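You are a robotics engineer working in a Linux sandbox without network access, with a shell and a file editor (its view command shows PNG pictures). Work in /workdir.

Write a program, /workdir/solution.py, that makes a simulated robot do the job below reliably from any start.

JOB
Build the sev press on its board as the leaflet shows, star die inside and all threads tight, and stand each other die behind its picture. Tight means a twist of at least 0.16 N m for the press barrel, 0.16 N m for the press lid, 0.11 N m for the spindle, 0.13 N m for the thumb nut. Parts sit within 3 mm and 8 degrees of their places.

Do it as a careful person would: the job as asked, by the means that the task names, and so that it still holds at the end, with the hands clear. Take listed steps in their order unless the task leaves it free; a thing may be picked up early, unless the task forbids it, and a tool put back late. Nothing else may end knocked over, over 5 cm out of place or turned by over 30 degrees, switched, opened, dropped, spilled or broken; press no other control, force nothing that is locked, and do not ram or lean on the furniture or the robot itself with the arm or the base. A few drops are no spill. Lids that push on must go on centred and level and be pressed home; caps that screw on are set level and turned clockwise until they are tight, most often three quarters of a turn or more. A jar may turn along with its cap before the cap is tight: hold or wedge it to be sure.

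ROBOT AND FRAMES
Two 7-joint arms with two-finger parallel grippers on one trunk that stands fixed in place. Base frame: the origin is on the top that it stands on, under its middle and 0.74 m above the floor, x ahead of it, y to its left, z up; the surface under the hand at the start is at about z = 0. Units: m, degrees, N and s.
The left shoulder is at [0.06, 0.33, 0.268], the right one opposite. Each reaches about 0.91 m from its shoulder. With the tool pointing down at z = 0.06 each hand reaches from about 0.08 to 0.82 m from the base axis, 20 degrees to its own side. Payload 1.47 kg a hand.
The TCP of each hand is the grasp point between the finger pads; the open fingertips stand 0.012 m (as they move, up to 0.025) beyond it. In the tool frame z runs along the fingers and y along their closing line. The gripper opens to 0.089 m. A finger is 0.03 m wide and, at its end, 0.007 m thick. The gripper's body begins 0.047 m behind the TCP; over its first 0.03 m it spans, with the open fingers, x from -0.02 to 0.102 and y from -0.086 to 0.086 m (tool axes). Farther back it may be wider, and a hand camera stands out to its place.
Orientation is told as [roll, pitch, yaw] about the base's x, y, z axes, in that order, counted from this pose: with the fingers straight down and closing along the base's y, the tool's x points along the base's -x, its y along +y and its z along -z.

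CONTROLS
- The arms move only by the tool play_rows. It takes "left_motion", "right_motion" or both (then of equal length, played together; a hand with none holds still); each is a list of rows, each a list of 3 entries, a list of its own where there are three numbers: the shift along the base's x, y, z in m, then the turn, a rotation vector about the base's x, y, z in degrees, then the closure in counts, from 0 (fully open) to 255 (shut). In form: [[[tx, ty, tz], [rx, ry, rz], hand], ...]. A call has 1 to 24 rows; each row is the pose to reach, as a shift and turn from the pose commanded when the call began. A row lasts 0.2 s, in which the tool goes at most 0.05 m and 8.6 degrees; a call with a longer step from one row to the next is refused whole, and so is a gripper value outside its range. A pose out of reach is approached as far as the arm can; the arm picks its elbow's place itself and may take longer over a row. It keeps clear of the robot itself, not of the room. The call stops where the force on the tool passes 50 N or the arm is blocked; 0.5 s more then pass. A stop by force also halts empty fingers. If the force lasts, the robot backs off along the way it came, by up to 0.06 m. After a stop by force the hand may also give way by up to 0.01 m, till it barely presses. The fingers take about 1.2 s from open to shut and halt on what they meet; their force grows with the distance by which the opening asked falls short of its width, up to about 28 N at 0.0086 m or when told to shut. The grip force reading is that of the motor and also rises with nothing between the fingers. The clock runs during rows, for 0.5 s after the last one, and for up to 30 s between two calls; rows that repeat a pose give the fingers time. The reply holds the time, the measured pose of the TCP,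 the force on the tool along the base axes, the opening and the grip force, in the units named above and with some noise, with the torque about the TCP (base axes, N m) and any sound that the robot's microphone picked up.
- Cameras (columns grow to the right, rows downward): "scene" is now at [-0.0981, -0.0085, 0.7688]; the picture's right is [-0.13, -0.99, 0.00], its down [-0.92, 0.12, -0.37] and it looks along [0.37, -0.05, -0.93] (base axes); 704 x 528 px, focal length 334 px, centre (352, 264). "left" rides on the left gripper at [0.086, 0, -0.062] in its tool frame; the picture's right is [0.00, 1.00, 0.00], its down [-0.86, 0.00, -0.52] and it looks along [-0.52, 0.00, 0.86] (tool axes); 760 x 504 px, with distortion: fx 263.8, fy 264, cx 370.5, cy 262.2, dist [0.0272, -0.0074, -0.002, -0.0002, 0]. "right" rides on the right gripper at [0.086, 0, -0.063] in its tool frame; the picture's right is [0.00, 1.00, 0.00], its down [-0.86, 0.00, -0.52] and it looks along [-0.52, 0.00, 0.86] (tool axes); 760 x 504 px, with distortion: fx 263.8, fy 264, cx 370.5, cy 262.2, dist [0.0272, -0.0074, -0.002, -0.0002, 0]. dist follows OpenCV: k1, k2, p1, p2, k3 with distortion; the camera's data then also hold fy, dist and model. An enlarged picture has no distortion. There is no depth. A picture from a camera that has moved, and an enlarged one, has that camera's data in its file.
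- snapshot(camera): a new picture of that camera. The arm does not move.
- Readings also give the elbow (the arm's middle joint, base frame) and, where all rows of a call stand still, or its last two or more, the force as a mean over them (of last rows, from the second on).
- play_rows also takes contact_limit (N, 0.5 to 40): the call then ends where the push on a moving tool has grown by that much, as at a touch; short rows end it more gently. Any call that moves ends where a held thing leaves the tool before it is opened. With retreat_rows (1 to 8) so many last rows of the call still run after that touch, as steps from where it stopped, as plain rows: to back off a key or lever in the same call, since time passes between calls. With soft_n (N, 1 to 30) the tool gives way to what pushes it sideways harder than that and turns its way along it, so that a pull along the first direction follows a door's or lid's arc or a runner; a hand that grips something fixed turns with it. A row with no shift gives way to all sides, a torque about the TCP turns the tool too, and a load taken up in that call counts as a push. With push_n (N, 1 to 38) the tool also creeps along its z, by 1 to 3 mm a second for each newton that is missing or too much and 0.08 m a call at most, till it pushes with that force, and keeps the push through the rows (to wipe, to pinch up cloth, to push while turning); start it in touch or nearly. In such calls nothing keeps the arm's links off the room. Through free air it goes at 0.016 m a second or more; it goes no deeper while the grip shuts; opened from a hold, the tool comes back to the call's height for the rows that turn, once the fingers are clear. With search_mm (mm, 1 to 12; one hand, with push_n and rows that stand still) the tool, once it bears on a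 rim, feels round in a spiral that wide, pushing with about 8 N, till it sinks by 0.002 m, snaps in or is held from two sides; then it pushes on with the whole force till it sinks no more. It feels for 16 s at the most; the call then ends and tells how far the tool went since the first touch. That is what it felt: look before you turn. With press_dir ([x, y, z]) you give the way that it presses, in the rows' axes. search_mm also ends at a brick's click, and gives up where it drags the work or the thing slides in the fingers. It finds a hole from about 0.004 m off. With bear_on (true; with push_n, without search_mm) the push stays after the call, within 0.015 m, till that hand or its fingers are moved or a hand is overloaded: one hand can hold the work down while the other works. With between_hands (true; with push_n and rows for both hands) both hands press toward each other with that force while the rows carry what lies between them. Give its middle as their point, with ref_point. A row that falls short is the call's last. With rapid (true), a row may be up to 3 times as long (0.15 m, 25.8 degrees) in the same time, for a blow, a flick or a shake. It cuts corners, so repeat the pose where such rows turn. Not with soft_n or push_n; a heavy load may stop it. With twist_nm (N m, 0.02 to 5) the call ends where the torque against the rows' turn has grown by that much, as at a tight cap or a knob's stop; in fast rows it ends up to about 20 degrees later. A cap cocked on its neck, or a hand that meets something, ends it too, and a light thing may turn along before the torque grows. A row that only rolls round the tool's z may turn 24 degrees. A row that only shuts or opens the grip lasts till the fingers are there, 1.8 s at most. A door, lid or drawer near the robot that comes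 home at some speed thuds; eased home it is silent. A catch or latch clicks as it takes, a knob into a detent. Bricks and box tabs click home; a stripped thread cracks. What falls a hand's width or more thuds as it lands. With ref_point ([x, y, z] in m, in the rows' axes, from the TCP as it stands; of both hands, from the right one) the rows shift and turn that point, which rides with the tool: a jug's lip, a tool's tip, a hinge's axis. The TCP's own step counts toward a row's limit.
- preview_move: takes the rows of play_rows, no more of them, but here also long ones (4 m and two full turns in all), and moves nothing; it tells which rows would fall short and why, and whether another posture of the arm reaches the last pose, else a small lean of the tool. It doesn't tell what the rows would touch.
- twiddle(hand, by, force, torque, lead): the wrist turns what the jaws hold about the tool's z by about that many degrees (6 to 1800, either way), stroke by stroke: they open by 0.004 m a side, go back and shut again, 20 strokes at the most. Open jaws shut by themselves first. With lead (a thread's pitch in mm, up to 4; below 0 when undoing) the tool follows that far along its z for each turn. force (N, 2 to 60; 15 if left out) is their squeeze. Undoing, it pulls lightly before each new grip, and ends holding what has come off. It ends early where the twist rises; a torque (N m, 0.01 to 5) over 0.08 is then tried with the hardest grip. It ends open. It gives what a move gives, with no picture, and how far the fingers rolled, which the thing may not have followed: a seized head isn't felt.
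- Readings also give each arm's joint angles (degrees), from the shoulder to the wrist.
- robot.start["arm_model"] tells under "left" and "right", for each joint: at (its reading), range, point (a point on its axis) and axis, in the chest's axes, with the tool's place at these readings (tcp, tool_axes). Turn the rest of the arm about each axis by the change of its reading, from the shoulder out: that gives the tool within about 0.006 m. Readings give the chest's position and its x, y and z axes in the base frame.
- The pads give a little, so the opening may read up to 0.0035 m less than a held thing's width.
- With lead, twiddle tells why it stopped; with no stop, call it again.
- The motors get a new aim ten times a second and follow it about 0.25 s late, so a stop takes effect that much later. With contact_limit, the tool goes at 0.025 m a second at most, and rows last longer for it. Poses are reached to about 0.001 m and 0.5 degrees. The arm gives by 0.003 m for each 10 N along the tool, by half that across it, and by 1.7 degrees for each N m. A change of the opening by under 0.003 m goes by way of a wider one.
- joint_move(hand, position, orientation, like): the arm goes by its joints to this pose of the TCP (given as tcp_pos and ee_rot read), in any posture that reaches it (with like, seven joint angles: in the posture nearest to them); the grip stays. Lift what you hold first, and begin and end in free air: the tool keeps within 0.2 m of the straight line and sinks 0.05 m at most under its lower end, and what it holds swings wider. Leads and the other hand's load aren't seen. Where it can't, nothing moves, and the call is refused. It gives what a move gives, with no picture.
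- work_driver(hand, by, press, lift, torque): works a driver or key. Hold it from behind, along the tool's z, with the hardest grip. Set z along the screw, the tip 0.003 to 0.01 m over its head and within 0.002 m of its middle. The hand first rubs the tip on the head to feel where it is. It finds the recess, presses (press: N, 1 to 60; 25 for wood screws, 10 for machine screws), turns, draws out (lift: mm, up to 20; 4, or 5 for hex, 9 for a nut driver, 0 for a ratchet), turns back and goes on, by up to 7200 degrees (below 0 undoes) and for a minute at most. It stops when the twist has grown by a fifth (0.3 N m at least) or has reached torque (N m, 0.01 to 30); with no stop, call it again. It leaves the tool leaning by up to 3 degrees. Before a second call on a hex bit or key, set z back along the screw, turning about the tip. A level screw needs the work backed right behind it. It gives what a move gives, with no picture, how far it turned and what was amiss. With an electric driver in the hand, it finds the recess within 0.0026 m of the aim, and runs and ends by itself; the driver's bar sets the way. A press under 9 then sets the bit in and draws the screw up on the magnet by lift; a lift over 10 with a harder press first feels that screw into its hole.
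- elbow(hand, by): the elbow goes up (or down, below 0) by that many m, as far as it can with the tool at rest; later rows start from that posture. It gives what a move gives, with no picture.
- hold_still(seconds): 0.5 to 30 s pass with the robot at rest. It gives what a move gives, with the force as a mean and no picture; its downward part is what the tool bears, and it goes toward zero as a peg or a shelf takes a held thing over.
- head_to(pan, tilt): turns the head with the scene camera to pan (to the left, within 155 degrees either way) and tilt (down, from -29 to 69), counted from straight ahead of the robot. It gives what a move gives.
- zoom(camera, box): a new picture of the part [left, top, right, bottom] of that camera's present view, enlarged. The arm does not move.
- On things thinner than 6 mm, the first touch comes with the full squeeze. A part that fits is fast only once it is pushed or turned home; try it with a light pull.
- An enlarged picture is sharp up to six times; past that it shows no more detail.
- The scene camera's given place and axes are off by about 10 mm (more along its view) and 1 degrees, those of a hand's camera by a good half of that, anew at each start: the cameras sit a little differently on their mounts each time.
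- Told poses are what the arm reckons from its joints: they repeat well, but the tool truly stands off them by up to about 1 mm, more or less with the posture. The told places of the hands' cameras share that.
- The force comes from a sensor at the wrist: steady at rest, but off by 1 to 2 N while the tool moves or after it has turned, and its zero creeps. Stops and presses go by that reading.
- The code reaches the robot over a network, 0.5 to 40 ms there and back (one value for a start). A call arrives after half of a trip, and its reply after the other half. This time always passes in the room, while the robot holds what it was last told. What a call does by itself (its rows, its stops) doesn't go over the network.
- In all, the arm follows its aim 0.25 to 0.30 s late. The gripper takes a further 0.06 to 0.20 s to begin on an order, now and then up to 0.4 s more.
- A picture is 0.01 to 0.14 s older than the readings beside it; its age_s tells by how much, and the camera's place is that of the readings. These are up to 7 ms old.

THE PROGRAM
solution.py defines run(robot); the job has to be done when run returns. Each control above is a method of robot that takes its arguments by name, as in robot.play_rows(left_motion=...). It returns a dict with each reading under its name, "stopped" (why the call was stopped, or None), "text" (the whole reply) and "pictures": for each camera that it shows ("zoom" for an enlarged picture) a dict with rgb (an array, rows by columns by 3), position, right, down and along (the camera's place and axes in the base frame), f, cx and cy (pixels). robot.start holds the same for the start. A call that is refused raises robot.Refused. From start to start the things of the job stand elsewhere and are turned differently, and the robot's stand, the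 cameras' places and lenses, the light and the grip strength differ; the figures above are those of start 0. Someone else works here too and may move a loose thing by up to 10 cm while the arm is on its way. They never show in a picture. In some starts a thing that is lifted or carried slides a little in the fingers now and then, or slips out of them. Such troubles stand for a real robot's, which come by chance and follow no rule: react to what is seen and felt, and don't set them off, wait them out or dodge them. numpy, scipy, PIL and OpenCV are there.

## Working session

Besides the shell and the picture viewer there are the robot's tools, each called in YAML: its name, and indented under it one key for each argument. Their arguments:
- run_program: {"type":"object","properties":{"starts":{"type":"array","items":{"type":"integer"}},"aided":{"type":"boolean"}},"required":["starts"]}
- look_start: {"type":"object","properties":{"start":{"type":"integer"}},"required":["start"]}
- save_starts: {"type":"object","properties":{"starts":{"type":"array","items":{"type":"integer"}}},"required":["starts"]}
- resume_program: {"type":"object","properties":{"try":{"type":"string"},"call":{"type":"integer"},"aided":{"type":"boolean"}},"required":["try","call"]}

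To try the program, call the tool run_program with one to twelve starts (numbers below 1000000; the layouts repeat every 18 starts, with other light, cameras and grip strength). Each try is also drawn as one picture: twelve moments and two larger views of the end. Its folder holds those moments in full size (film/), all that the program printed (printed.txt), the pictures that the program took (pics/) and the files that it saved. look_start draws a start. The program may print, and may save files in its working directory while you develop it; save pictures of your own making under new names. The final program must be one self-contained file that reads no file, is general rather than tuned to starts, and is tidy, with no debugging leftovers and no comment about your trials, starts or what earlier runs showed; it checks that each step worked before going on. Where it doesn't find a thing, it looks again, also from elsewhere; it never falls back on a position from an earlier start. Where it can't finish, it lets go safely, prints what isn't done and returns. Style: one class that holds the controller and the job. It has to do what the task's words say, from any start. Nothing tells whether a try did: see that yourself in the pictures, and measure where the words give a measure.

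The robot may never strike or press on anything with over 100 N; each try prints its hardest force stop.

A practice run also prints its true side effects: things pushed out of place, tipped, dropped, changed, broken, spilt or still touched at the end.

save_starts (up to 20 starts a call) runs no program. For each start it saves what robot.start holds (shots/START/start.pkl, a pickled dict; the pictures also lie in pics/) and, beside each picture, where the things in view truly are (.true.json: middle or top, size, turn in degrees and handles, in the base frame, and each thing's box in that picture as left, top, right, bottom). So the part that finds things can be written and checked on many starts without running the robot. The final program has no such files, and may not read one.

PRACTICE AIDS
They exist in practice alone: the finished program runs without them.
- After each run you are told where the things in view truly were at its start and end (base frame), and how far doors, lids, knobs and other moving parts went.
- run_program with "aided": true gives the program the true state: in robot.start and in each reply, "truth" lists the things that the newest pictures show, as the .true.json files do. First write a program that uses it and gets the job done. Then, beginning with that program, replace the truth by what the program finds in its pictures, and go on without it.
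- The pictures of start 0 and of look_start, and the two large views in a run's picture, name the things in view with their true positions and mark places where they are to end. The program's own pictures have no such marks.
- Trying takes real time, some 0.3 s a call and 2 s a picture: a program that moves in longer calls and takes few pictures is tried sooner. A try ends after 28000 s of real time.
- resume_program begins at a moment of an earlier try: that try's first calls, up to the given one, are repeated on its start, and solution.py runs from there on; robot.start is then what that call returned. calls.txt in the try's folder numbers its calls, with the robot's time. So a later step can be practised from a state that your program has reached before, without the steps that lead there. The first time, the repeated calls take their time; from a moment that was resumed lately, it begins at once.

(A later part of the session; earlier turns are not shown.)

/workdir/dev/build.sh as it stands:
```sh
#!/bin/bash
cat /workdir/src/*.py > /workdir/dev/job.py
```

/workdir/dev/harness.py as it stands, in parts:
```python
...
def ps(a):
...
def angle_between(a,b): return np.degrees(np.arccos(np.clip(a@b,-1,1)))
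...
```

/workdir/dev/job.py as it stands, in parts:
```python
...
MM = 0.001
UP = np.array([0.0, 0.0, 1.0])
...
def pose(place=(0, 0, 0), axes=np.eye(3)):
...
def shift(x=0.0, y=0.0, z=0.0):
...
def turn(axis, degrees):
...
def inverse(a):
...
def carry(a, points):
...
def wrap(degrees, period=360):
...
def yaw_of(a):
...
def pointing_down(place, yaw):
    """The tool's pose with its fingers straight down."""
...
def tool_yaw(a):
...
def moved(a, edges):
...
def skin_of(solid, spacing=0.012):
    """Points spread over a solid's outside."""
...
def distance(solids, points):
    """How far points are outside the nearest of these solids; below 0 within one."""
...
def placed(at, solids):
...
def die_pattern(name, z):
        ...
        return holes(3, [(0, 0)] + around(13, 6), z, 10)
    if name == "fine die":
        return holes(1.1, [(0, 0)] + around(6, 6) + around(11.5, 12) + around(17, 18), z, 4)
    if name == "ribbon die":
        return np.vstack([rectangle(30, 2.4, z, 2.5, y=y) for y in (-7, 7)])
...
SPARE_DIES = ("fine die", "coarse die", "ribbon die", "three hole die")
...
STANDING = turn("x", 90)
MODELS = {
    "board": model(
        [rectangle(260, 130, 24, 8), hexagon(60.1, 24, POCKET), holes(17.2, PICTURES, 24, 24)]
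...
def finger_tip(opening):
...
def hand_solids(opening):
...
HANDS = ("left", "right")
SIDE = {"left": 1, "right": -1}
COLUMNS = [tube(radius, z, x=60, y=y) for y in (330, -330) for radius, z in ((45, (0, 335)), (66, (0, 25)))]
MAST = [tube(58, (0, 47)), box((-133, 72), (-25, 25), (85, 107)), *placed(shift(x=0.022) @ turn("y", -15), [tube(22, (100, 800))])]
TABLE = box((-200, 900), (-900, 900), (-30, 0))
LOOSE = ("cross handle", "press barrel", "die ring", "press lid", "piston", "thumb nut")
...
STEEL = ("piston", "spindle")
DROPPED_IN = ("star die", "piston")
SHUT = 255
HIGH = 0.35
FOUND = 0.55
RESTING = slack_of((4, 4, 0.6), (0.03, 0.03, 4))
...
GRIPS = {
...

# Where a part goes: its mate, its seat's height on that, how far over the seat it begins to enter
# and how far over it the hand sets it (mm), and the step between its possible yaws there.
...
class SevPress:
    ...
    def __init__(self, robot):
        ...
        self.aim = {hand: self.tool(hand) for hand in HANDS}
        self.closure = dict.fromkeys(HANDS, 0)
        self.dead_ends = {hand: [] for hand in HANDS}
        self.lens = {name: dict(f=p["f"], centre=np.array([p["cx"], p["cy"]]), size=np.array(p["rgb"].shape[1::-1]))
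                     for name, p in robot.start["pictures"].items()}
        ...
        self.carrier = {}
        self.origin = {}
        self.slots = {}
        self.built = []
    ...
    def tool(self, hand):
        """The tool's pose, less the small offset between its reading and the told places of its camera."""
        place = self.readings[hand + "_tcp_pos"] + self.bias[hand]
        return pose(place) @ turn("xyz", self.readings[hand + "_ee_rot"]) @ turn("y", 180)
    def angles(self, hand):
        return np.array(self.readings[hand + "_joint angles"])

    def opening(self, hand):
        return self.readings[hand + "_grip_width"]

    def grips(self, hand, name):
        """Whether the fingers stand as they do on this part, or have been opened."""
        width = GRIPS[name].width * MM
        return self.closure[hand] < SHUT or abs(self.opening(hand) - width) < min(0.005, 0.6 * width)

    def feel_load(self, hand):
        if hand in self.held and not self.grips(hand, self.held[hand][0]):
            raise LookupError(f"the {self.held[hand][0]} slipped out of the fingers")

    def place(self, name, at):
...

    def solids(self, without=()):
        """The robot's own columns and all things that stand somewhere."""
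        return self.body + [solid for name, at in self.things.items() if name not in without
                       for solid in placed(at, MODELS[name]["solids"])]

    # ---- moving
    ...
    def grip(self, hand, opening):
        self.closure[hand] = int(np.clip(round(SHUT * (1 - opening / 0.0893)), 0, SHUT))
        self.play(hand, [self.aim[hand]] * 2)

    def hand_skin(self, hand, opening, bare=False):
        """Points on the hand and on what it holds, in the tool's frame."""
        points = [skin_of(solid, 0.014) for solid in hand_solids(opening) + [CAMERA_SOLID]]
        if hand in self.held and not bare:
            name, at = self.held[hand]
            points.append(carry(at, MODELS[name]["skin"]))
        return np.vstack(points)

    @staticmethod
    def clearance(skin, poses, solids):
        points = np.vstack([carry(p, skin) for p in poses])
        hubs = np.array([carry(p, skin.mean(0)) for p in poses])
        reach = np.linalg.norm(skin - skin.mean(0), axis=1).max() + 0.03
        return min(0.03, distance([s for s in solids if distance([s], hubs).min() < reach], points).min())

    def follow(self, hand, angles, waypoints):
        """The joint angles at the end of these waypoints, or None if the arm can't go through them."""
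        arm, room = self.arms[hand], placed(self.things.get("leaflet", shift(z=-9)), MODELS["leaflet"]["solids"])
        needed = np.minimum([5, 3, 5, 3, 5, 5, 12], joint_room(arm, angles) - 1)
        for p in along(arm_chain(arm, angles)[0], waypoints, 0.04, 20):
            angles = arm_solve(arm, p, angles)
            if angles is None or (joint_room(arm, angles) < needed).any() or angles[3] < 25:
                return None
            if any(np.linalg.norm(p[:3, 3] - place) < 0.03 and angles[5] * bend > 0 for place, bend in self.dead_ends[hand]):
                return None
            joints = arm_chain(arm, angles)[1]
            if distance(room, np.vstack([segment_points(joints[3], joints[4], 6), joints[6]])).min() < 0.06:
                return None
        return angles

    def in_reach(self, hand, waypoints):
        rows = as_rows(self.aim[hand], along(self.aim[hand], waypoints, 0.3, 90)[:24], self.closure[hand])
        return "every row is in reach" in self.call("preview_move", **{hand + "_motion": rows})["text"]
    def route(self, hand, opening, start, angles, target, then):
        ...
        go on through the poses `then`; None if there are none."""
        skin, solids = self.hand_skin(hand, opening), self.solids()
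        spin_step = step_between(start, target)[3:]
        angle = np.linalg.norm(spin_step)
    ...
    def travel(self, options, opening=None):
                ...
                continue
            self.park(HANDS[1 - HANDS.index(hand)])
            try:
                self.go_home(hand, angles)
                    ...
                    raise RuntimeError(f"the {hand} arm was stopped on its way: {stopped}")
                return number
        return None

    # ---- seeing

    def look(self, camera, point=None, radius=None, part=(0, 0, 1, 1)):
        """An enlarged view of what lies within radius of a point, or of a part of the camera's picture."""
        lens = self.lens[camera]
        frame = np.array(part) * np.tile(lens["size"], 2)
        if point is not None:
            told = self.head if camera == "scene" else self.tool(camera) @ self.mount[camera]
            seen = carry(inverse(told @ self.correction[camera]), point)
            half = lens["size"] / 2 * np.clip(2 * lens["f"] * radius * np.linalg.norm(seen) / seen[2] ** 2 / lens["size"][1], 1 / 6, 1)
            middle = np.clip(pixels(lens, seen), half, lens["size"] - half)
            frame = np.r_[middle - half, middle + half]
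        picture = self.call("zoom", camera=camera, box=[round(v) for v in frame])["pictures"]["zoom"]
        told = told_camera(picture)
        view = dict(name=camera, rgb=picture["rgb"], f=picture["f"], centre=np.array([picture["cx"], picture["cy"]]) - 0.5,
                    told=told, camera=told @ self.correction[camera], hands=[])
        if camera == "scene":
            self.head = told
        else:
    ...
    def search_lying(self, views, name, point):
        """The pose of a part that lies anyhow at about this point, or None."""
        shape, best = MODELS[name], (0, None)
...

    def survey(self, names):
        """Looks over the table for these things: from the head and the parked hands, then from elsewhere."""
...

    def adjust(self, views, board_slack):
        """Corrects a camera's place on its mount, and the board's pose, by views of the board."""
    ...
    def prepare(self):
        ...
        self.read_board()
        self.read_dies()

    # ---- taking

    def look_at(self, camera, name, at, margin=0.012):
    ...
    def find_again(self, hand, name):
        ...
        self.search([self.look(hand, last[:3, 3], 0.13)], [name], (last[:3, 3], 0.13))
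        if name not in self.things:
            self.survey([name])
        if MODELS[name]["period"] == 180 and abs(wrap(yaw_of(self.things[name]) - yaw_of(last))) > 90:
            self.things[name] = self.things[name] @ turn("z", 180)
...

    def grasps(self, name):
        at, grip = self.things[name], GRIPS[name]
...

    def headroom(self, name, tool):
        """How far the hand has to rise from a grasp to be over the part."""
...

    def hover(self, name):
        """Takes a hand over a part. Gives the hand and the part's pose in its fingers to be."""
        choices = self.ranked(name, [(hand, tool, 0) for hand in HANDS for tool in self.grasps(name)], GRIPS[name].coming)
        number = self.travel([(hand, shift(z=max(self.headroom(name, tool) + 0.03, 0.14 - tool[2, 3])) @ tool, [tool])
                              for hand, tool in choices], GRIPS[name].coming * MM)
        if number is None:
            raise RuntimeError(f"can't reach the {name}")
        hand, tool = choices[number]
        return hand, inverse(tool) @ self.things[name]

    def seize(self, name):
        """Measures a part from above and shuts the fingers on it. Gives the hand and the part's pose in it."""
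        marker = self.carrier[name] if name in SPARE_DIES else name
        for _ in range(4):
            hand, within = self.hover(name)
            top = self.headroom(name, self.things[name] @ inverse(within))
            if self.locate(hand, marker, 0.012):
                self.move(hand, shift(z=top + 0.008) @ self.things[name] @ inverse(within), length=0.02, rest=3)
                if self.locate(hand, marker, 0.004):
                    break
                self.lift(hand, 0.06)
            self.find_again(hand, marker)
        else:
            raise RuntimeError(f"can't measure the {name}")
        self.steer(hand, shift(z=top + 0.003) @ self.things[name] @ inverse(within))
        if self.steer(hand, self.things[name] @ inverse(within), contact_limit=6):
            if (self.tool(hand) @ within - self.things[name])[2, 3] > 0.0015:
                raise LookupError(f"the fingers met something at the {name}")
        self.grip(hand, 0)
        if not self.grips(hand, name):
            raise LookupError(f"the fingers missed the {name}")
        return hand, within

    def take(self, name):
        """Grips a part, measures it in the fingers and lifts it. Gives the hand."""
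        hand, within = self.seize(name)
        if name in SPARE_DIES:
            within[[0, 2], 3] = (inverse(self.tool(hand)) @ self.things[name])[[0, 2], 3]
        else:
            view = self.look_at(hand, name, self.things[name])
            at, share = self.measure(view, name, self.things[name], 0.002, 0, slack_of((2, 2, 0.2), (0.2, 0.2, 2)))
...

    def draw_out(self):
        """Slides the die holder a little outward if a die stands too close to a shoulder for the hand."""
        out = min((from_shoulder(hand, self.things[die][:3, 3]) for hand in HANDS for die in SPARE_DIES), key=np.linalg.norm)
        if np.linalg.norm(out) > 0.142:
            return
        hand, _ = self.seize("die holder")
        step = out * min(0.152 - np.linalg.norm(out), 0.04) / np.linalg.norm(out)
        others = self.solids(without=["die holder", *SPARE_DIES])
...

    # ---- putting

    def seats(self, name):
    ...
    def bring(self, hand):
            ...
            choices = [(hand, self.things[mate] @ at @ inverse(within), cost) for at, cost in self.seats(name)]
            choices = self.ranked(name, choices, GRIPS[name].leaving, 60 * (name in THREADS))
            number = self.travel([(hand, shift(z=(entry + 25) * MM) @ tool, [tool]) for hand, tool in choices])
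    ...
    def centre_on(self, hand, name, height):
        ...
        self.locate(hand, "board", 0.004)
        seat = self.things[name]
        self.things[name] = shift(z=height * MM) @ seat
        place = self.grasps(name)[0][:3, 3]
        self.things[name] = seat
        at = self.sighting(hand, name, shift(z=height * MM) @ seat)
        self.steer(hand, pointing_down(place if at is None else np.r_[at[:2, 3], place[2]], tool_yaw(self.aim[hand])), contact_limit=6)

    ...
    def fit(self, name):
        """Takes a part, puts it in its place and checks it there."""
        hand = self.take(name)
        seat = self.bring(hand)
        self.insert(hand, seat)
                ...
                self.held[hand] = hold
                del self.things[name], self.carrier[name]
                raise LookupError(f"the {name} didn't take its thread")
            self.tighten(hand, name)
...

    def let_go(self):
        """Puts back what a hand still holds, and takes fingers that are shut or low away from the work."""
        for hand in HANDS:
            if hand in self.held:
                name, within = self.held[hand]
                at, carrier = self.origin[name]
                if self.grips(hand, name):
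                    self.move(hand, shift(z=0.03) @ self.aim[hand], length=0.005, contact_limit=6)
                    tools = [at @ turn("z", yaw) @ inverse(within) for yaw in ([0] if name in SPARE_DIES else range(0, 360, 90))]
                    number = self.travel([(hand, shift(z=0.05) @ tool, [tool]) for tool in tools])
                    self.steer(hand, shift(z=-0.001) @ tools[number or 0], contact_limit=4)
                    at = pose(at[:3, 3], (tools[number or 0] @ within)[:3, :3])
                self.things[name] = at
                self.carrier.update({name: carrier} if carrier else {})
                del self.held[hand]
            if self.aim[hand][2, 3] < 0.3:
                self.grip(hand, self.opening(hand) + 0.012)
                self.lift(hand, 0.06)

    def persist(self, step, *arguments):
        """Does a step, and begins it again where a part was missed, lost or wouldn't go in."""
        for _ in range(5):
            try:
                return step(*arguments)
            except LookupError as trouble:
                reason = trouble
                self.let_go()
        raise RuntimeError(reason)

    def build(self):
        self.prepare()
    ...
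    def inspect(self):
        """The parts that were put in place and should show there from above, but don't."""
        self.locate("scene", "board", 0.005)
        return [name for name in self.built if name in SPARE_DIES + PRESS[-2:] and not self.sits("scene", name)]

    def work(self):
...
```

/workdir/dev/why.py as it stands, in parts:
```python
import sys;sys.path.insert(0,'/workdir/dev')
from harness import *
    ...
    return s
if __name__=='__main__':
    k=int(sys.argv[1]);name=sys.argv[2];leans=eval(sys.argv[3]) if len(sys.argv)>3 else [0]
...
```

```bash
cd /workdir; cp -r src /tmp/src_028
python - <<'E'
import re
p='/workdir/src/e_controller.py';s=open(p).read()
def rep(a,b,n=1):
    global s
    assert s.count(a)>=1,a
    if n==1: assert s.count(a)==1,a
    s=s.replace(a,b)
rep('''SIDE = {"left": 1, "right": -1}
''','''SIDE = {"left": 1, "right": -1}
OTHER = {"left": "right", "right": "left"}
WRIST = np.array([-0.076, 0, -0.247])
''')
rep('''DROPPED_IN = ("star die", "piston")
''','''DROPPED_IN = ("star die", "piston")
HANDED_OVER = SPARE_DIES + ("spindle",)
LEVELS = np.array([0, 12, 18, 24]) * MM
''')
rep('''# Where a part goes:''','''# Where a part that has fallen can be gripped: the spot between the pads, which close along its y,
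# the part's width there (mm) and the step between the possible turns about the spot's z (0: any).
Hold = collections.namedtuple("Hold", "spot width step")
HOLDS = {
    "die ring": [Hold(shift(z=0.01), 59, 60)], "press lid": [Hold(shift(z=0.008), 60, 0)],
    "press barrel": [Hold(shift(z=z), 52, 0) for z in (0.03, 0.065)], "piston": [Hold(shift(z=0.05), 14, 0)],
    "spindle": [Hold(shift(z=0.042), 9.6, 0)], "thumb nut": [Hold(shift(z=0.008), 25, 0)],
    "cross handle": [Hold(shift(z=0.008), 22, 180), Hold(shift(z=0.008) @ turn("x", 90), 7.7, 180)],
    **dict.fromkeys(SPARE_DIES + ("star die",), [Hold(turn("z", 90), 50.8, 0)])}

# Where a part goes:''')
rep('''        self.closure = dict.fromkeys(HANDS, 0)
''','''        self.closure = dict.fromkeys(HANDS, 0)
        self.width = dict.fromkeys(HANDS, 0)
''')
rep('''        self.origin = {}
''','''        self.home = {}
        self.last_seen = {}
        self.blocked = []
''')
rep('''    def grips(self, hand, name):
        """Whether the fingers stand as they do on this part, or have been opened."""
        width = GRIPS[name].width * MM
        return self.closure[hand] < SHUT or abs(self.opening(hand) - width) < min(0.005, 0.6 * width)

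    def feel_load(self, hand):
        if hand in self.held and not self.grips(hand, self.held[hand][0]):
            raise LookupError(f"the {self.held[hand][0]} slipped out of the fingers")
''','''    def grips(self, hand):
        """Whether the fingers stand as they should on what they were shut on, or have been opened."""
        return self.closure[hand] < SHUT or abs(self.opening(hand) - self.width[hand]) < min(0.005, 0.6 * self.width[hand])

    def feel_load(self, hand):
        if hand in self.held:
            if not self.grips(hand):
                raise LookupError(f"the {self.held[hand][0]} slipped out of the fingers")
            self.last_seen[self.held[hand][0]] = self.tool(hand)[:3, 3]
''')
rep('''    def solids(self, without=()):
        """The robot's own columns and all things that stand somewhere."""
        return self.body + [solid for name, at in self.things.items() if name not in without
                       for solid in placed(at, MODELS[name]["solids"])]
''','''    def forget(self, name):
        """Notes that a part no longer stands where it did."""
        self.last_seen[name] = carry(self.things.pop(name), MODELS[name]["middle"])
        self.carrier.pop(name, None)

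    def solids(self, without=()):
        """The robot's own columns and all things that stand somewhere."""
        return self.body + [solid for name, at in self.things.items() if name not in without
                            for solid in placed(at, MODELS[name]["solids"])]

    def obstacles(self, hand, without=()):
        """The solids in a hand's way, with the other hand if that holds something out."""
        other = OTHER[hand]
        busy = hand_solids(self.opening(other)) + [CAMERA_SOLID] if other in self.held else []
        return self.solids(without) + placed(self.tool(other), busy)
''')
rep('''        self.play(hand, [self.aim[hand]] * 2)

    def hand_skin''','''        self.play(hand, [self.aim[hand]] * 2)

    def shut(self, hand, width):
        """Shuts the fingers. Tells whether they met something of this width."""
        self.width[hand] = width * MM
        self.grip(hand, 0)
        return self.grips(hand)

    def hand_skin''')
rep('''        arm, room = self.arms[hand], placed(self.things.get("leaflet", shift(z=-9)), MODELS["leaflet"]["solids"])
''','''        arm, tall = self.arms[hand], placed(self.things.get("leaflet", shift(z=-9)), MODELS["leaflet"]["solids"])
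''')
rep('''            if distance(room, np.vstack([segment_points(joints[3], joints[4], 6), joints[6]])).min() < 0.06:
                return None
''','''            links = np.vstack([segment_points(joints[3], joints[4], 6), joints[6], carry(p, WRIST * UP)])
            if distance(tall if p[2, 2] < -0.9 else self.solids() + [TABLE], links).min() < 0.06:
                return None
''')
rep('''        skin, solids = self.hand_skin(hand, opening), self.solids()
''','''        skin, solids = self.hand_skin(hand, opening), self.obstacles(hand) + [TABLE]
''')
rep('''            self.park(HANDS[1 - HANDS.index(hand)])
''','''            if OTHER[hand] not in self.held:
                self.park(OTHER[hand])
''')
rep('''                return number
        return None

    # ---- seeing
''','''                return number
        return None

    def travel_cheaply(self, options, opening=None):
        """Goes to one of the cheapest of these (cost, hand, target, poses to go on through, ...) that can
        be reached, and gives it; else None."""
        options = sorted(options, key=lambda option: option[0])
        for first in range(0, min(len(options), 180), 6):
            number = self.travel([option[1:4] for option in options[first:first + 6]], opening)
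            if number is not None:
                return options[first + number]
        return None

    @staticmethod
    def strain(hand, tool, wish=0):
        """How far a pose is from the arm's easiest ones."""
        off = wrap(tool_yaw(tool) - easy_yaw(hand, tool[:3, 3]) - wish)
        return abs(off) / 90 + 8 * abs(np.linalg.norm(from_shoulder(hand, carry(tool, WRIST * UP))) - 0.4)

    # ---- seeing
''')
# search_lying
rep('''        """The pose of a part that lies anyhow at about this point, or None."""''','''        """The best match of a part that lies anyhow at about this point, as (merit, pose)."""''')
a=s.index('    def survey(self, names):');b=s.index('    def adjust(self')
s=s[:a]+'''    def overviews(self, whole=False):
        """Lots of views that cover the table: from the head and the parked hands, then from elsewhere."""
        for hand in HANDS:
            self.park(hand)
        views = [self.look("scene", np.array([0.3, y, 0]), 0.32) for y in (0.25, -0.25)] + ([self.look("scene")] if whole else [])
        yield views + [self.look(hand, np.array([0.25, SIDE[hand] * 0.4, 0]), 0.2) for hand in HANDS]
        for (x, y, yaw), hand in itertools.product(((0.25, 0.12, 180), (0.4, 0.25, 90), (0.2, 0.55, 270), (0.42, 0.45, 0)), HANDS):
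            if self.travel([(hand, pointing_down((x, SIDE[hand] * y, 0.32), SIDE[hand] * yaw), [])]) is not None:
                yield [self.look(hand, part=(0.12, 0, 0.88, 0.76))]

    def survey(self, names):
        """Looks over the table for these things."""
        for name in names:
            self.things.pop(name, None)
        for views in self.overviews("leaflet" in names):
            for _ in range(2):
                self.search(views, [name for name in names if name not in self.things])
            if all(name in self.things for name in names):
                return
        raise RuntimeError("can't find the " + ", ".join(name for name in names if name not in self.things))

    def views_around(self, point, radius, height, count):
        """Views of what lies within radius of a point, each from another side."""
        views, sides = [], []
        for _ in range(count):
            options = [(self.strain(hand, tool) / 2 + 15 * (back + extra) + 2 * any(view["name"] != hand for view in views[-1:]), hand, tool, [])
                       for hand in HANDS for back in (0.02, 0.09) for extra in (0, 0.1) for yaw in range(0, 360, 30)
                       for tool in [pointing_down(np.r_[point[:2], height + extra], yaw) @ shift(x=back)]
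                       if all(abs(wrap(yaw - side)) > 75 for side in sides)]
            chosen = self.travel_cheaply(options, 0.07)
            if chosen:
                views.append(self.look(chosen[1], point, radius))
                sides.append(tool_yaw(chosen[2]))
        return views

    def examine(self, name, point):
        """Looks closely at what lies at about this point. Gives its match with a part as (merit, pose)."""
        radius = MODELS[name]["radius"]
        views = self.views_around(point, radius + 0.03, 0.08 + radius, 3)
        nearest = [min(self.strays(view, name) + [point + 9], key=lambda stray: np.linalg.norm(stray - point)) for view in views]
        nearest = [stray for stray in nearest if np.linalg.norm(stray - point) < radius + 0.03]
        return self.search_lying(views, name, np.mean(nearest, 0)) if nearest and len(views) > 1 else (0, None)

    def hunt(self, name):
        """Finds a part that has fallen, wherever and however it lies."""
        near, tried, best = self.last_seen[name] * [1, 1, 0], [], (0, None)
        for number, views in enumerate(itertools.chain([self.views_around(near, 0.15, 0.22, 1)], self.overviews())):
            points = sorted((point for view in views for point in self.strays(view, name)), key=lambda point: np.linalg.norm(point - near))
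            for point in points[:4] + ([self.home_of(name)[:3, 3]] if name in self.home else []):
                if best[0] < 0.45 and all(np.linalg.norm((point - other)[:2]) > 0.025 for other in tried):
                    tried.append(point)
                    best = max(best, self.examine(name, point), key=lambda match: match[0])
            if best[0] > (0.25 if number else 0.45):
                return self.settle(name, best[1])
        raise RuntimeError(f"can't find the {name}")

    def home_of(self, name):
        holder, at = self.home[name]
        return self.things[holder] @ at

    def settle(self, name, at):
        """Notes how a fallen part lies; exactly so, where it lies level or is back in its holder."""
        shape = MODELS[name]
        if shape["tilts"] == 90 and at[2, 2] < 0:
            at = at @ pose(shape["middle"]) @ turn("x", 180) @ pose(-shape["middle"])
        if abs(at[2, 2]) > 0.995:
            at = pose(carry(at, shape["middle"])) @ turn("z", yaw_of(at)) @ turn("x", 180 * (at[2, 2] < 0)) @ pose(-shape["middle"])
            gap = min(LEVELS - carry(at, shape["skin"])[:, 2].min(), key=abs)
            at = shift(z=gap * (abs(gap) < 0.003)) @ at
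        if name in self.home:
            home = self.home_of(name)
            if np.linalg.norm((at - home)[:3, 3]) < 0.004 and abs(at[:3, 2] @ home[:3, 2]) > 0.99:
                self.carrier[name] = self.home[name][0]
                at = home if name in SPARE_DIES else at
        self.things[name] = at

'''+s[b:]
open(p,'w').write(s)

p='/workdir/src/f_job.py';s=open(p).read()
rep('''        self.read_dies()

''','''        self.read_dies()
        self.home = {name: (holder, inverse(self.things[holder]) @ self.things[name]) for name, holder in self.carrier.items()}

''')
rep('''        if name not in self.things:
            self.survey([name])
''','''        if name not in self.things and name not in FIXTURES:
            self.last_seen[name] = last[:3, 3]
            raise LookupError(f"the {name} isn't where it was")
        if name not in self.things:
            self.survey([name])
''')
a=s.index('    def grasps(self, name):');b=s.index('    def headroom(')
s=s[:a]+'''    @staticmethod
    def grasps(name, at):
        """The tool's poses for taking a part that stands at this pose."""
        grip = GRIPS[name]
        spots = carry(at, np.array([(x, 0, 0) for x in ((-0.06, 0, 0.06) if name == "die holder" else (0,))]))
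        return [pointing_down(spot + (grip.tips * MM + finger_tip(grip.width * MM)) * UP, yaw_of(at) + yaw)
                for spot in spots for yaw in range(0, 360, grip.step)]

    def shunned(self, tool):
        """A cost for grips at which the fingers have met something before."""
        return 4 * sum(np.linalg.norm((tool - other)[:3, 3]) < 0.01 and abs(tool[:3, 1] @ other[:3, 1]) > 0.9 for other in self.blocked)

    def ranked(self, choices, opening, touched, wish=0):
        """The (hand, pose, cost) choices at which the hand has room, as (hand, pose), the best first.
        The fingers may come close to the things named in touched."""
        costs = []
        for hand, tool, cost in choices:
            room = min(self.clearance(self.hand_skin(hand, opening * MM, bare=True), [tool, shift(z=0.03) @ tool], self.obstacles(hand, touched)),
                       self.clearance(skin_of(hand_solids(opening * MM)[1]), [tool], self.solids() + [TABLE]))
            if room > 0.003:
                costs.append((cost + self.strain(hand, tool, wish) + 150 * max(0, 0.018 - room), hand, tool))
        return [choice[1:] for choice in sorted(costs, key=lambda choice: choice[0])]

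'''+s[b:]
a=s.index('    def hover(self, name):');b=s.index('    def draw_out(')
s=s[:a]+'''    def hover(self, name):
        """Takes a free hand over a part. Gives the hand and the part's pose in its fingers to be, or None."""
        choices = [(hand, tool, self.shunned(tool)) for hand in HANDS if hand not in self.held for tool in self.grasps(name, self.things[name])]
        choices = self.ranked(choices, GRIPS[name].coming, [name, self.carrier.get(name)])
        number = self.travel([(hand, shift(z=max(self.headroom(name, tool) + 0.03, 0.14 - tool[2, 3])) @ tool, [tool])
                              for hand, tool in choices], GRIPS[name].coming * MM)
        return None if number is None else (choices[number][0], inverse(choices[number][1]) @ self.things[name])

    def close_in(self, hand, name, within, width):
        """Goes the last bit to a part and shuts the fingers on it."""
        tool = self.things[name] @ inverse(within)
        if self.steer(hand, tool, contact_limit=6) and np.linalg.norm((self.tool(hand) - tool)[:3, 3]) > 0.002:
            self.blocked.append(tool)
            trouble = f"the fingers met something at the {name}"
        elif self.shut(hand, width):
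            return
        else:
            trouble = f"the fingers missed the {name}"
        if name not in FIXTURES:
            self.forget(name)
        raise LookupError(trouble)

    def seize(self, name):
        """Measures a thing from above and shuts the fingers on it. Gives the hand and the thing's pose
        in it, or None if no hand gets at it."""
        marker = self.carrier[name] if name in SPARE_DIES else name
        for _ in range(3):
            hovering = self.hover(name)
            if hovering is None:
                return None
            hand, within = hovering
            top = self.headroom(name, self.things[name] @ inverse(within))
            if self.locate(hand, marker, 0.012):
                self.move(hand, shift(z=top + 0.008) @ self.things[name] @ inverse(within), length=0.02, rest=3)
                if self.locate(hand, marker, 0.004):
                    self.steer(hand, shift(z=top + 0.003) @ self.things[name] @ inverse(within))
                    self.close_in(hand, name, within, GRIPS[name].width)
                    return hand, within
                self.lift(hand, 0.06)
            self.find_again(hand, marker)
        if name not in FIXTURES:
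            self.forget(name)
        raise LookupError(f"can't measure the {name}")

    def take(self, name):
        """Grips a part that stands, measures it in the fingers and lifts it. Gives the hand, or None."""
        seized = self.seize(name)
        if seized is None:
            return None
        hand, within = seized
        if name in SPARE_DIES:
            within[[0, 2], 3] = (inverse(self.tool(hand)) @ self.things[name])[[0, 2], 3]
        else:
            view = self.look_at(hand, name, self.things[name])
            at, share = self.measure(view, name, self.things[name], 0.002, 0, slack_of((2, 2, 0.2), (0.2, 0.2, 2)))
            within = inverse(view["tool"]) @ (at if share > FOUND else self.things[name])
        self.lift_off(hand, name, within)
        return hand

    def lift_off(self, hand, name, within):
        self.held[hand] = name, within
        self.forget(name)
        self.lift(hand, 0.045 if name == "spindle" else 0.03, length=0.005)
        self.check_hold(hand)

    def check_hold(self, hand):
        """Measures the part in the fingers anew, for it may have slid. A die that is seen edge-on tells nothing."""
        name, within = self.held[hand]
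        if name in SPARE_DIES and abs(within[1, 2]) > 0.9:
            return
        view = self.look_at(hand, name, self.tool(hand) @ within)
        axes, guess = view["tool"][:3, :3], view["tool"] @ within
        before = agreement(view, moved(guess, visible_edges(view, MODELS[name], guess, self.occluders(view, name))))
        at, share = self.measure(view, name, guess, 0.008, 3, slack_of((2, 0.5, 2), (0.4, 2, 0.5), axes), axes[:, [2, 0, 1]])
        if share > max(FOUND, before + 0.1):
            self.held[hand] = name, inverse(view["tool"]) @ at

'''+s[b:]
rep('''        if np.linalg.norm(out) > 0.142:
            return
        hand, _ = self.seize("die holder")
''','''        seized = self.seize("die holder") if np.linalg.norm(out) < 0.142 else None
        if seized is None:
            return
        hand, _ = seized
''')
rep('''    # ---- putting
''','''    # ---- parts that have fallen

    def holds(self, name):
        """The ways to close the fingers on a part as it lies: the part's pose, a pose between the pads and the width."""
        for spot, width, step in HOLDS[name]:
            at = self.things[name]
            level = 0 if step else np.degrees(np.arctan2(*(at @ spot)[2, 1::-1]))
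            for spin_by in level + np.arange(0, 360, step or 30):
                middle = at @ spot @ turn("z", spin_by)
                across = middle[:3, 1]
                if abs(across[2]) < (0.55 if step else 0.2):
                    ahead = np.cross(UP, across) / np.linalg.norm(across[:2])
                    down = pose(middle[:3, 3], np.c_[ahead, across, np.cross(ahead, across)])
                    for lean in range(-30, 61, 15):
                        yield at if MODELS[name]["period"] else middle @ inverse(spot), down @ turn("y", lean), width

    def landings(self, name, within, width):
        """The turns of the tool for setting a held part down, each as (cost, pose over the origin), the best first.
        The part is to end as upright, and to drop as little, as the room for the hand allows."""
        ups = np.vstack([LEANS, within[:3, 2]])
        shut, wide = hand_solids(width * MM), hand_solids((width + 12) * MM)
        fingers, body = (np.vstack([skin_of(solid, 1) for solid in solids]) for solids in (shut + wide, wide[:2] + [CAMERA_SOLID]))
        part = -(carry(within, MODELS[name]["skin"]) @ ups.T).min(0)
        heights = np.max([part, 0.002 - (fingers @ ups.T).min(0), 0.009 - (body @ ups.T).min(0), 0.07 - WRIST @ ups.T], axis=0)
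        tilts, leans = (np.degrees(np.arccos(np.clip(ups @ axis, -1, 1))) for axis in (within[:3, 2], -UP))
        tilts = np.abs(90 - tilts) if name == "spindle" else np.minimum(tilts, 2 * MODELS[name]["tilts"] - tilts)
        costs = tilts / 12 + (heights - part) / 0.004 + leans / 40
        return [(costs[i], pose(heights[i] * UP, Rotation.align_vectors([UP], [ups[i]])[0].as_matrix())) for i in np.argsort(costs)[:4]]

    def passing(self, name, within, width):
        """A cost for how little room a hand that holds a part in this way leaves for the other one to take it."""
        upright = STANDING if name in SPARE_DIES else np.eye(4)
        tool = upright @ inverse(within)
        skin, giver = self.hand_skin(None, GRIPS[name].coming * MM), placed(tool, hand_solids(width * MM) + [CAMERA_SOLID])
        room = max(self.clearance(skin, [taker], giver) for taker in self.grasps(name, upright)[::1 + 2 * (name == "spindle")])
        return 300 * max(0, 0.01 - room) + 4 * abs(tool[2, 2]) if room > 0.004 else np.inf

    def pick_up(self, name):
        """Lifts a part that lies or has no room, gripped so that it can be stood up. Gives the hand."""
        opening, options = (HOLDS[name][0].width + 18) * MM, []
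        skin, solids, others = self.hand_skin(None, opening), self.solids() + [TABLE], self.solids(without=[name]) + [TABLE]
        for at, middle, width in self.holds(name):
            ways, fingers = [], np.vstack([skin_of(solid, 0.006) for solid in hand_solids(width * MM)[2::4]])
            for x, depth in itertools.product((-0.009, 0, 0.009), (0.0018, 0.004, 0.007, 0.011)):
                tool = middle @ shift(x=x, z=depth - finger_tip(width * MM))
                if self.clearance(fingers, [tool], others) > -0.0005:
                    room = self.clearance(skin, [tool @ shift(z=-back) for back in (0, 0.025, 0.05)], solids)
                    within = inverse(tool) @ at
                    if room > 0.0015:
                        cost = self.passing(name, within, width) if name in HANDED_OVER else self.landings(name, within, width)[0][0]
                        ways.append((cost + 300 * max(0, 0.006 - room) + 20 * abs(x) + 0.005 / depth + self.shunned(tool), tool, within))
            cost, tool, within = min(ways, key=lambda way: way[0], default=(np.inf, None, None))
            options += [(cost + 2 * (1 + tool[2, 2]) + self.strain(hand, tool) / 2, hand, tool @ shift(z=-0.08), [tool], within, width)
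                        for hand in HANDS if cost < np.inf]
        chosen = self.travel_cheaply(options, opening)
        if chosen is None:
            raise RuntimeError(f"can't get at the {name}")
        _, hand, _, (tool,), within, width = chosen
        self.things[name] = tool @ within
        if not self.locate(hand, name, 0.01):
            self.forget(name)
            raise LookupError(f"the {name} isn't where it was")
        self.close_in(hand, name, within, width)
        self.lift_off(hand, name, within)
        return hand

    def set_down(self, hand):
        """Puts what the hand holds on a free spot of the table, as upright as it can."""
        name, within = self.held[hand]
        width, options = self.opening(hand) / MM, []
        spots = square_grid(0.56, 0.04)
        spots = spots[(spots[:, 0] > 0.19) & (distance(self.solids(), spots + 0.01 * UP) > MODELS[name]["radius"] + 0.04)]
        for (cost, landing), spot, yaw in itertools.product(self.landings(name, within, width), spots, range(0, 360, 45)):
            tool = pose(spot) @ turn("z", yaw) @ landing
            options.append((cost + self.strain(hand, tool) + 2 * np.linalg.norm(spot - self.aim[hand][:3, 3]), tool))
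        skin, solids = self.hand_skin(hand, (width + 12) * MM), self.solids()
        chosen = self.travel_cheaply([(cost, hand, shift(z=0.04) @ tool, [tool, tool @ shift(z=-0.07)])
                                      for cost, tool in sorted(options, key=lambda option: option[0])[:400]
                                      if self.clearance(skin, [tool, tool @ shift(z=-0.07)], solids) > 0.02])
        if chosen is None:
            raise RuntimeError(f"can't find room to set down the {name}")
        self.steer(hand, shift(z=-0.001) @ chosen[3][0], contact_limit=3)
        del self.held[hand]
        self.grip(hand, (width + 12) * MM)
        self.move(hand, self.aim[hand] @ shift(z=-0.07), length=0.008)

    def hand_over(self, giver):
        """Holds a part out upright, for the other hand to take it from above. Gives that hand."""
        name, within = self.held[giver]
        upright = STANDING if name in SPARE_DIES else np.eye(4)
        options = [(abs(wrap(np.degrees(np.arctan2(tool[1, 2], tool[0, 2])) + 70 * SIDE[giver])) / 30 + 10 * abs(x - 0.4) + 10 * z, giver, tool, [], at)
                   for x, z, yaw in itertools.product((0.32, 0.4, 0.48), (0.24, 0.3), range(0, 360, 20))
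                   for at in [shift(x, 0, z) @ turn("z", yaw) @ upright] for tool in [at @ inverse(within)]]
        chosen = self.travel_cheaply(options)
        if chosen is None:
            raise RuntimeError(f"can't hold out the {name}")
        self.check_hold(giver)
        self.steer(giver, chosen[4] @ inverse(self.held[giver][1]))
        self.things[name] = chosen[4]
        hovering = self.hover(name)
        if hovering is None:
            raise RuntimeError(f"can't pass the {name} to the other hand")
        hand, within = hovering
        self.close_in(hand, name, within, GRIPS[name].width)
        self.forget(name)
        self.held = {hand: (name, within)}
        self.grip(giver, self.opening(giver) + 0.016)
        self.move(giver, self.aim[giver] @ shift(z=-0.05), self.aim[giver] @ shift(z=-0.15), length=0.015)
        self.check_hold(hand)
        return hand

    def fetch(self, name):
        """Gets a part into a hand, the right way up for fitting it, however it lies. Gives the hand."""
        for _ in range(6):
            if name not in self.things:
                self.hunt(name)
            stands = name in self.carrier or (name in LOOSE and self.things[name][2, 2] > 0.999)
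            hand = self.take(name) if stands else None
            if hand:
                return hand
            hand = self.pick_up(name)
            if name in HANDED_OVER:
                return self.hand_over(hand)
            if name == "star die" and self.held[hand][1][2, 2] < -0.997:
                return hand
            self.set_down(hand)
        raise RuntimeError(f"can't stand the {name} up")

    # ---- putting
''')
rep('''self.ranked(name, choices, GRIPS[name].leaving, 60 * (name in THREADS))''','''self.ranked(choices, GRIPS[name].leaving, ["board", *set(PRESS) & set(self.built)], 60 * (name in THREADS))''')
rep('''        seat = self.things[name]
        self.things[name] = shift(z=height * MM) @ seat
        place = self.grasps(name)[0][:3, 3]
        self.things[name] = seat
        at = self.sighting(hand, name, shift(z=height * MM) @ seat)
''','''        guess = shift(z=height * MM) @ self.things[name]
        place, at = self.grasps(name, guess)[0][:3, 3], self.sighting(hand, name, guess)
''')
rep('''        self.grip(hand, 0)
        if not self.grips(hand, name) or self.move''','''        if not self.shut(hand, GRIPS[name].width) or self.move''')
rep('''        hand = self.take(name)
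        seat = self.bring(hand)''','''        hand = self.fetch(name)
        seat = self.bring(hand)''')
rep('''                del self.things[name], self.carrier[name]
''','''                self.forget(name)
''')
a=s.index('    def let_go(self):');b=s.index('    def build(')
s=s[:a]+'''    def let_go(self):
        """Takes empty fingers away from the work, and sets down what a hand still holds."""
        for hand in HANDS:
            if hand in self.held:
                self.things.pop(self.held[hand][0], None)
                self.width[hand] = self.opening(hand)
                if self.opening(hand) < 0.0012:
                    del self.held[hand]
            if hand not in self.held and self.aim[hand][2, 3] < HIGH - 0.01:
                self.grip(hand, self.opening(hand) + 0.012)
                self.move(hand, self.aim[hand] @ shift(z=-0.06), length=0.02)
        for hand in list(self.held):
            self.move(hand, shift(z=0.03) @ self.aim[hand], length=0.005, contact_limit=6)
            self.set_down(hand)

    def persist(self, step, *arguments):
        """Does a step, and begins it again where a part was missed, lost or wouldn't go in."""
        reason = None
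        for _ in range(12):
            try:
                if reason:
                    self.let_go()
                return step(*arguments)
            except LookupError as trouble:
                reason = trouble
        raise RuntimeError(reason)

'''+s[b:]
rep('''        """The parts that were put in place and should show there from above, but don't."""
        self.locate("scene", "board", 0.005)
        return [name for name in self.built if name in SPARE_DIES + PRESS[-2:] and not self.sits("scene", name)]
''','''        """The dies that were stood in their slots but don't show there."""
        self.locate("scene", "board", 0.005)
        return [name for name in self.built if name in SPARE_DIES and not self.sits("scene", name)]
''')
open(p,'w').write(s)
p='/workdir/src/e_controller.py';s=open(p).read()
rep('''LEVELS = np.array''','''LEANS = np.array([-turn("xy", (roll, lean))[2, :3] for roll in range(-45, 46, 15) for lean in range(-45, 91, 5)])
LEVELS = np.array''')
open(p,'w').write(s)
E
dev/build.sh; cd dev; python -c "
from job import *
print(-turn('y',60)[2,:3]);
from layouts import *
P=np.array([a[:2,3] for k in range(18) for n,a in layout(k).items() if n in LOOSE]);print(P.min(0),P.max(0))
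P=np.array([a[:2,3] for k in range(18) for n,a in layout(k).items() if n=='leaflet']);print(P.min(0),P.max(0))
P=np.array([a[:2,3] for k in range(18) for n,a in layout(k).items() if n=='board']);print(P.min(0),P.max(0))
"
```

```text
[ 0.8660254 -0.        -0.5      ]
[ 0.002 -0.121] [0.584 0.528]
[ 0.524 -0.267] [0.66  0.177]
[ 0.193 -0.197] [0.365 0.104]
```

```bash
cd /workdir/dev; cat > fake.py <<'E'
"""kinematic dry run of the recovery planners on random fallen poses"""
import sys;sys.path.insert(0,'/workdir/dev')
from why import *
import multiprocessing as mp
class F(SevPress):
    def setq(s,h,q):
        t=arm_chain(s.arms[h],q)[0];s.readings[h+'_joint angles']=list(q);s.readings[h+'_tcp_pos']=t[:3,3];s.readings[h+'_ee_rot']=Rotation.from_matrix((t@turn('y',180))[:3,:3]).as_euler('xyz',degrees=True);s.aim[h]=t
    def play(s,h,poses,**o):
        q=s.angles(h)
        for p in poses[::2]+poses[-1:]:
            q=arm_solve(s.arms[h],p,q)
            if q is None: raise LookupError('short')
        s.setq(h,q);s.aim[h]=poses[-1]
        s.readings[h+'_grip_width']=s.width[h] if s.closure[h]==SHUT else 0.0893*(1-s.closure[h]/SHUT)
    def swing(s,h,q): s.setq(h,q)
    def in_reach(s,h,w): return s.follow(h,s.angles(h),w) is not None
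    def locate(s,*a): return True
    def check_hold(s,h): pass
def lying(s,name,rng,kind):
    sh=MODELS[name];home=s.things.pop(name)
    R={'side':turn('y',{'piston':103,'spindle':84}.get(name,90)),'inv':turn('x',180),'flat':np.eye(4),'edge':turn('x',90),'lean':turn('y',25)}[kind]
    if name=='die ring' and kind=='side': R=turn('x',90)
    for _ in range(300):
        at=turn('z',rng.uniform(0,360))@R@pose(-sh['middle']);at=pose(np.r_[home[:2,3]+rng.uniform(-.08,.08,2),-carry(at,sh['skin'])[:,2].min()])@at
        if distance(s.solids(),carry(at,sh['skin'])).min()>0.003: return at
        if name in SPARE_DIES and rng.uniform()<.3:
            at=shift(z=.0181)@at
            if distance(s.solids(),carry(at,sh['skin'])).min()>0 and distance(s.solids(),at[:3,3])<0.002: return at
CASES=[('thumb nut','side'),('thumb nut','inv'),('die ring','side'),('die ring','inv'),('press lid','side'),('press lid','inv'),('press barrel','side'),('piston','side'),('spindle','side'),('cross handle','edge'),('star die','flat'),('fine die','flat'),('ribbon die','flat')]
def lean(t): return '%d/%d'%(np.degrees(np.arctan2(t[2,0],-t[2,2])),np.degrees(np.arcsin(t[2,1])))
def one(a):
    k,(name,kind)=a;rng=np.random.default_rng(k);order=list(SPARE_DIES+PRESS)
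    m=mk(k,order[:order.index(name)]);s=F(R(k));s.things=m.things;s.slots=m.slots;s.built=m.built
    for h in HANDS: s.setq(h,s.parking(h)[1])
    s.things[name]=at=lying(s,name,rng,kind);t0=time.time()
    out='%2d %-12s %-4s r%3d gap%3d '%(k,name,kind,min(np.linalg.norm(from_shoulder(h,at[:3,3])) for h in HANDS)*1000,1000*distance(s.solids([name]),carry(at,MODELS[name]['skin'])).min())
    try:
        h=s.pick_up(name);w=s.held[h][1];c=carry(w,HOLDS[name][0].spot[:3,3])*1000
        out+='%s lean %s x%.0f d%.1f %.0fs '%(h[0],lean(s.aim[h]),c[0],finger_tip(s.width[h])*1000-c[2],time.time()-t0)
        if name in HANDED_OVER: g=s.hand_over(h);out+='-> %s %s'%(ps(s.aim[g]),s.angles(h).round())
        elif name!='star die' or w[2,2]>-.997:
            s.set_down(h);p=s.aim[h]@shift(z=.07)@w;out+='-> lean %s tilt %.0f drop %.0f'%(lean(s.aim[h]),angle_between(p[:3,2],UP),1+1000*carry(p,MODELS[name]['skin'])[:,2].min())
    except (RuntimeError,LookupError) as e: out+='FAIL '+str(e)
    return out+' %.0fs'%(time.time()-t0)
if __name__=='__main__':
    jobs=[(k,c) for c in CASES for k in eval(sys.argv[1]) if len(sys.argv)<4 or any(a in ' '.join(c) for a in sys.argv[3:])]
    with mp.Pool(2) as p: rs=p.map(one,jobs,1)
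    for r in rs:
        if sys.argv[2]=='all' or 'FAIL' in r: print(r)
    print(len(rs),'cases; longest',max(int(r.split()[-1][:-1]) for r in rs))
E
export OMP_NUM_THREADS=1 OPENBLAS_NUM_THREADS=1; time python fake.py "[0,5]" all
```

```text
 0 thumb nut    side r316 gap  5 FAIL can't get at the thumb nut 0s
 5 thumb nut    side r387 gap 54 l lean 0/0 x-9 d7.0 1s -> lean 59/0 tilt 30 drop 0 2s
 0 thumb nut    inv  r319 gap  5 r lean -15/0 x-9 d4.0 2s -> lean 60/-7 tilt 104 drop 0 4s
 5 thumb nut    inv  r381 gap 54 l lean 60/0 x-9 d4.0 6s -> lean -20/0 tilt 100 drop 0 7s
 0 die ring     side r352 gap 13 r lean 45/30 x-9 d4.0 2s -> lean -25/0 tilt 20 drop -0 3s
 5 die ring     side r223 gap 91 l lean -15/30 x-0 d4.0 2s -> lean 59/0 tilt 15 drop 0 3s
 0 die ring     inv  r352 gap 10 r lean -30/0 x9 d7.0 2s -> lean 59/0 tilt 90 drop 0 3s
 5 die ring     inv  r221 gap 78 l lean -30/0 x9 d7.0 2s -> lean 60/0 tilt 90 drop -0 3s
 0 press lid    side r215 gap 33 r lean 0/0 x9 d11.0 1s -> lean -35/12 tilt 55 drop -0 3s
 5 press lid    side r347 gap 73 l lean -30/0 x-9 d7.0 1s -> lean 54/0 tilt 5 drop 0 2s
 0 press lid    inv  r228 gap 22 r lean -30/0 x0 d11.0 6s -> lean 60/7 tilt 89 drop 0 8s
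 5 press lid    inv  r357 gap 57 r lean 60/0 x0 d7.0 6s -> lean -35/12 tilt 84 drop -0 7s
 0 press barrel side r219 gap 88 r lean 44/0 x25 d-13.7 2s -> lean -45/0 tilt 0 drop -0 4s
 5 press barrel side r276 gap 23 r lean -30/0 x-0 d11.0 2s -> lean 59/0 tilt 180 drop 0 3s
 0 piston       side r438 gap 22 l lean -30/0 x9 d4.0 1s -> lean 65/6 tilt 10 drop -0 2s
 5 piston       side r322 gap  3 FAIL can't get at the piston 1s
 0 spindle      side r287 gap 10 r lean -14/0 x9 d4.0 1s -> (400.0 -0.0 332.0 y-30.0 t-0.0,0.0) [-31. -62.  49. 193. 144. 106.  55.] 1s
 5 spindle      side r542 gap  5 r lean 0/0 x0 d4.0 1s -> (400.0 -0.0 332.0 y-30.0 t-0.0,0.0) [  4. -80.   3. 187.  97.  56.  74.] 1s
 0 cross handle edge r211 gap 12 r lean 0/0 x0 d7.0 1s -> lean 14/44 tilt 46 drop -0 3s
 5 cross handle edge r538 gap 51 l lean 0/0 x0 d7.0 1s -> lean 14/-44 tilt 134 drop -0 2s
 0 star die     flat r262 gap  5 r lean 0/0 x0 d1.8 2s  2s
 5 star die     flat r398 gap 11 r lean 0/0 x0 d1.8 2s  2s
 0 fine die     flat r211 gap 11 r lean 0/0 x0 d1.8 3s -> (400.0 -0.0 264.5 y-20.0 t-0.0,0.0) [-28. -26.  11. 174.  94.  93.  32.] 4s
 5 fine die     flat r325 gap  0 r lean 0/0 x0 d1.8 1s -> (400.0 -0.0 264.5 y-20.0 t-0.0,0.0) [-14. -26.  -3. 174.  92.  87.  32.] 2s
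 0 ribbon die   flat r299 gap 19 r lean 0/0 x0 d1.8 2s -> (400.0 -0.0 264.5 y-20.0 t-0.0,0.0) [-14. -26.  -3. 174.  92.  87.  32.] 2s
 5 ribbon die   flat r438 gap  3 r lean 0/0 x0 d1.8 1s -> (400.0 -0.0 264.5 y-20.0 t-0.0,0.0) [-22. -26.   5. 174.  93.  91.  32.] 2s
26 cases; longest 8/workdir/dev/job.py:821: UserWarning: Gimbal lock detected. Setting third angle to zero since it is not possible to uniquely determine all angles.
  return self.play(hand, poses + poses[-1:] * rest, **options)
/workdir/dev/job.py:832: UserWarning: Gimbal lock detected. Setting third angle to zero since it is not possible to uniquely determine all angles.
  self.play(hand, [self.aim[hand]] * 2)
/workdir/dev/job.py:821: UserWarning: Gimbal lock detected. Setting third angle to zero since it is not possible to uniquely determine all angles.
  return self.play(hand, poses + poses[-1:] * rest, **options)
/workdir/dev/job.py:832: UserWarning: Gimbal lock detected. Setting third angle to zero since it is not possible to uniquely determine all angles.
  self.play(hand, [self.aim[hand]] * 2)

real	0m39.328s
user	1m15.453s
sys	0m0.360s
```

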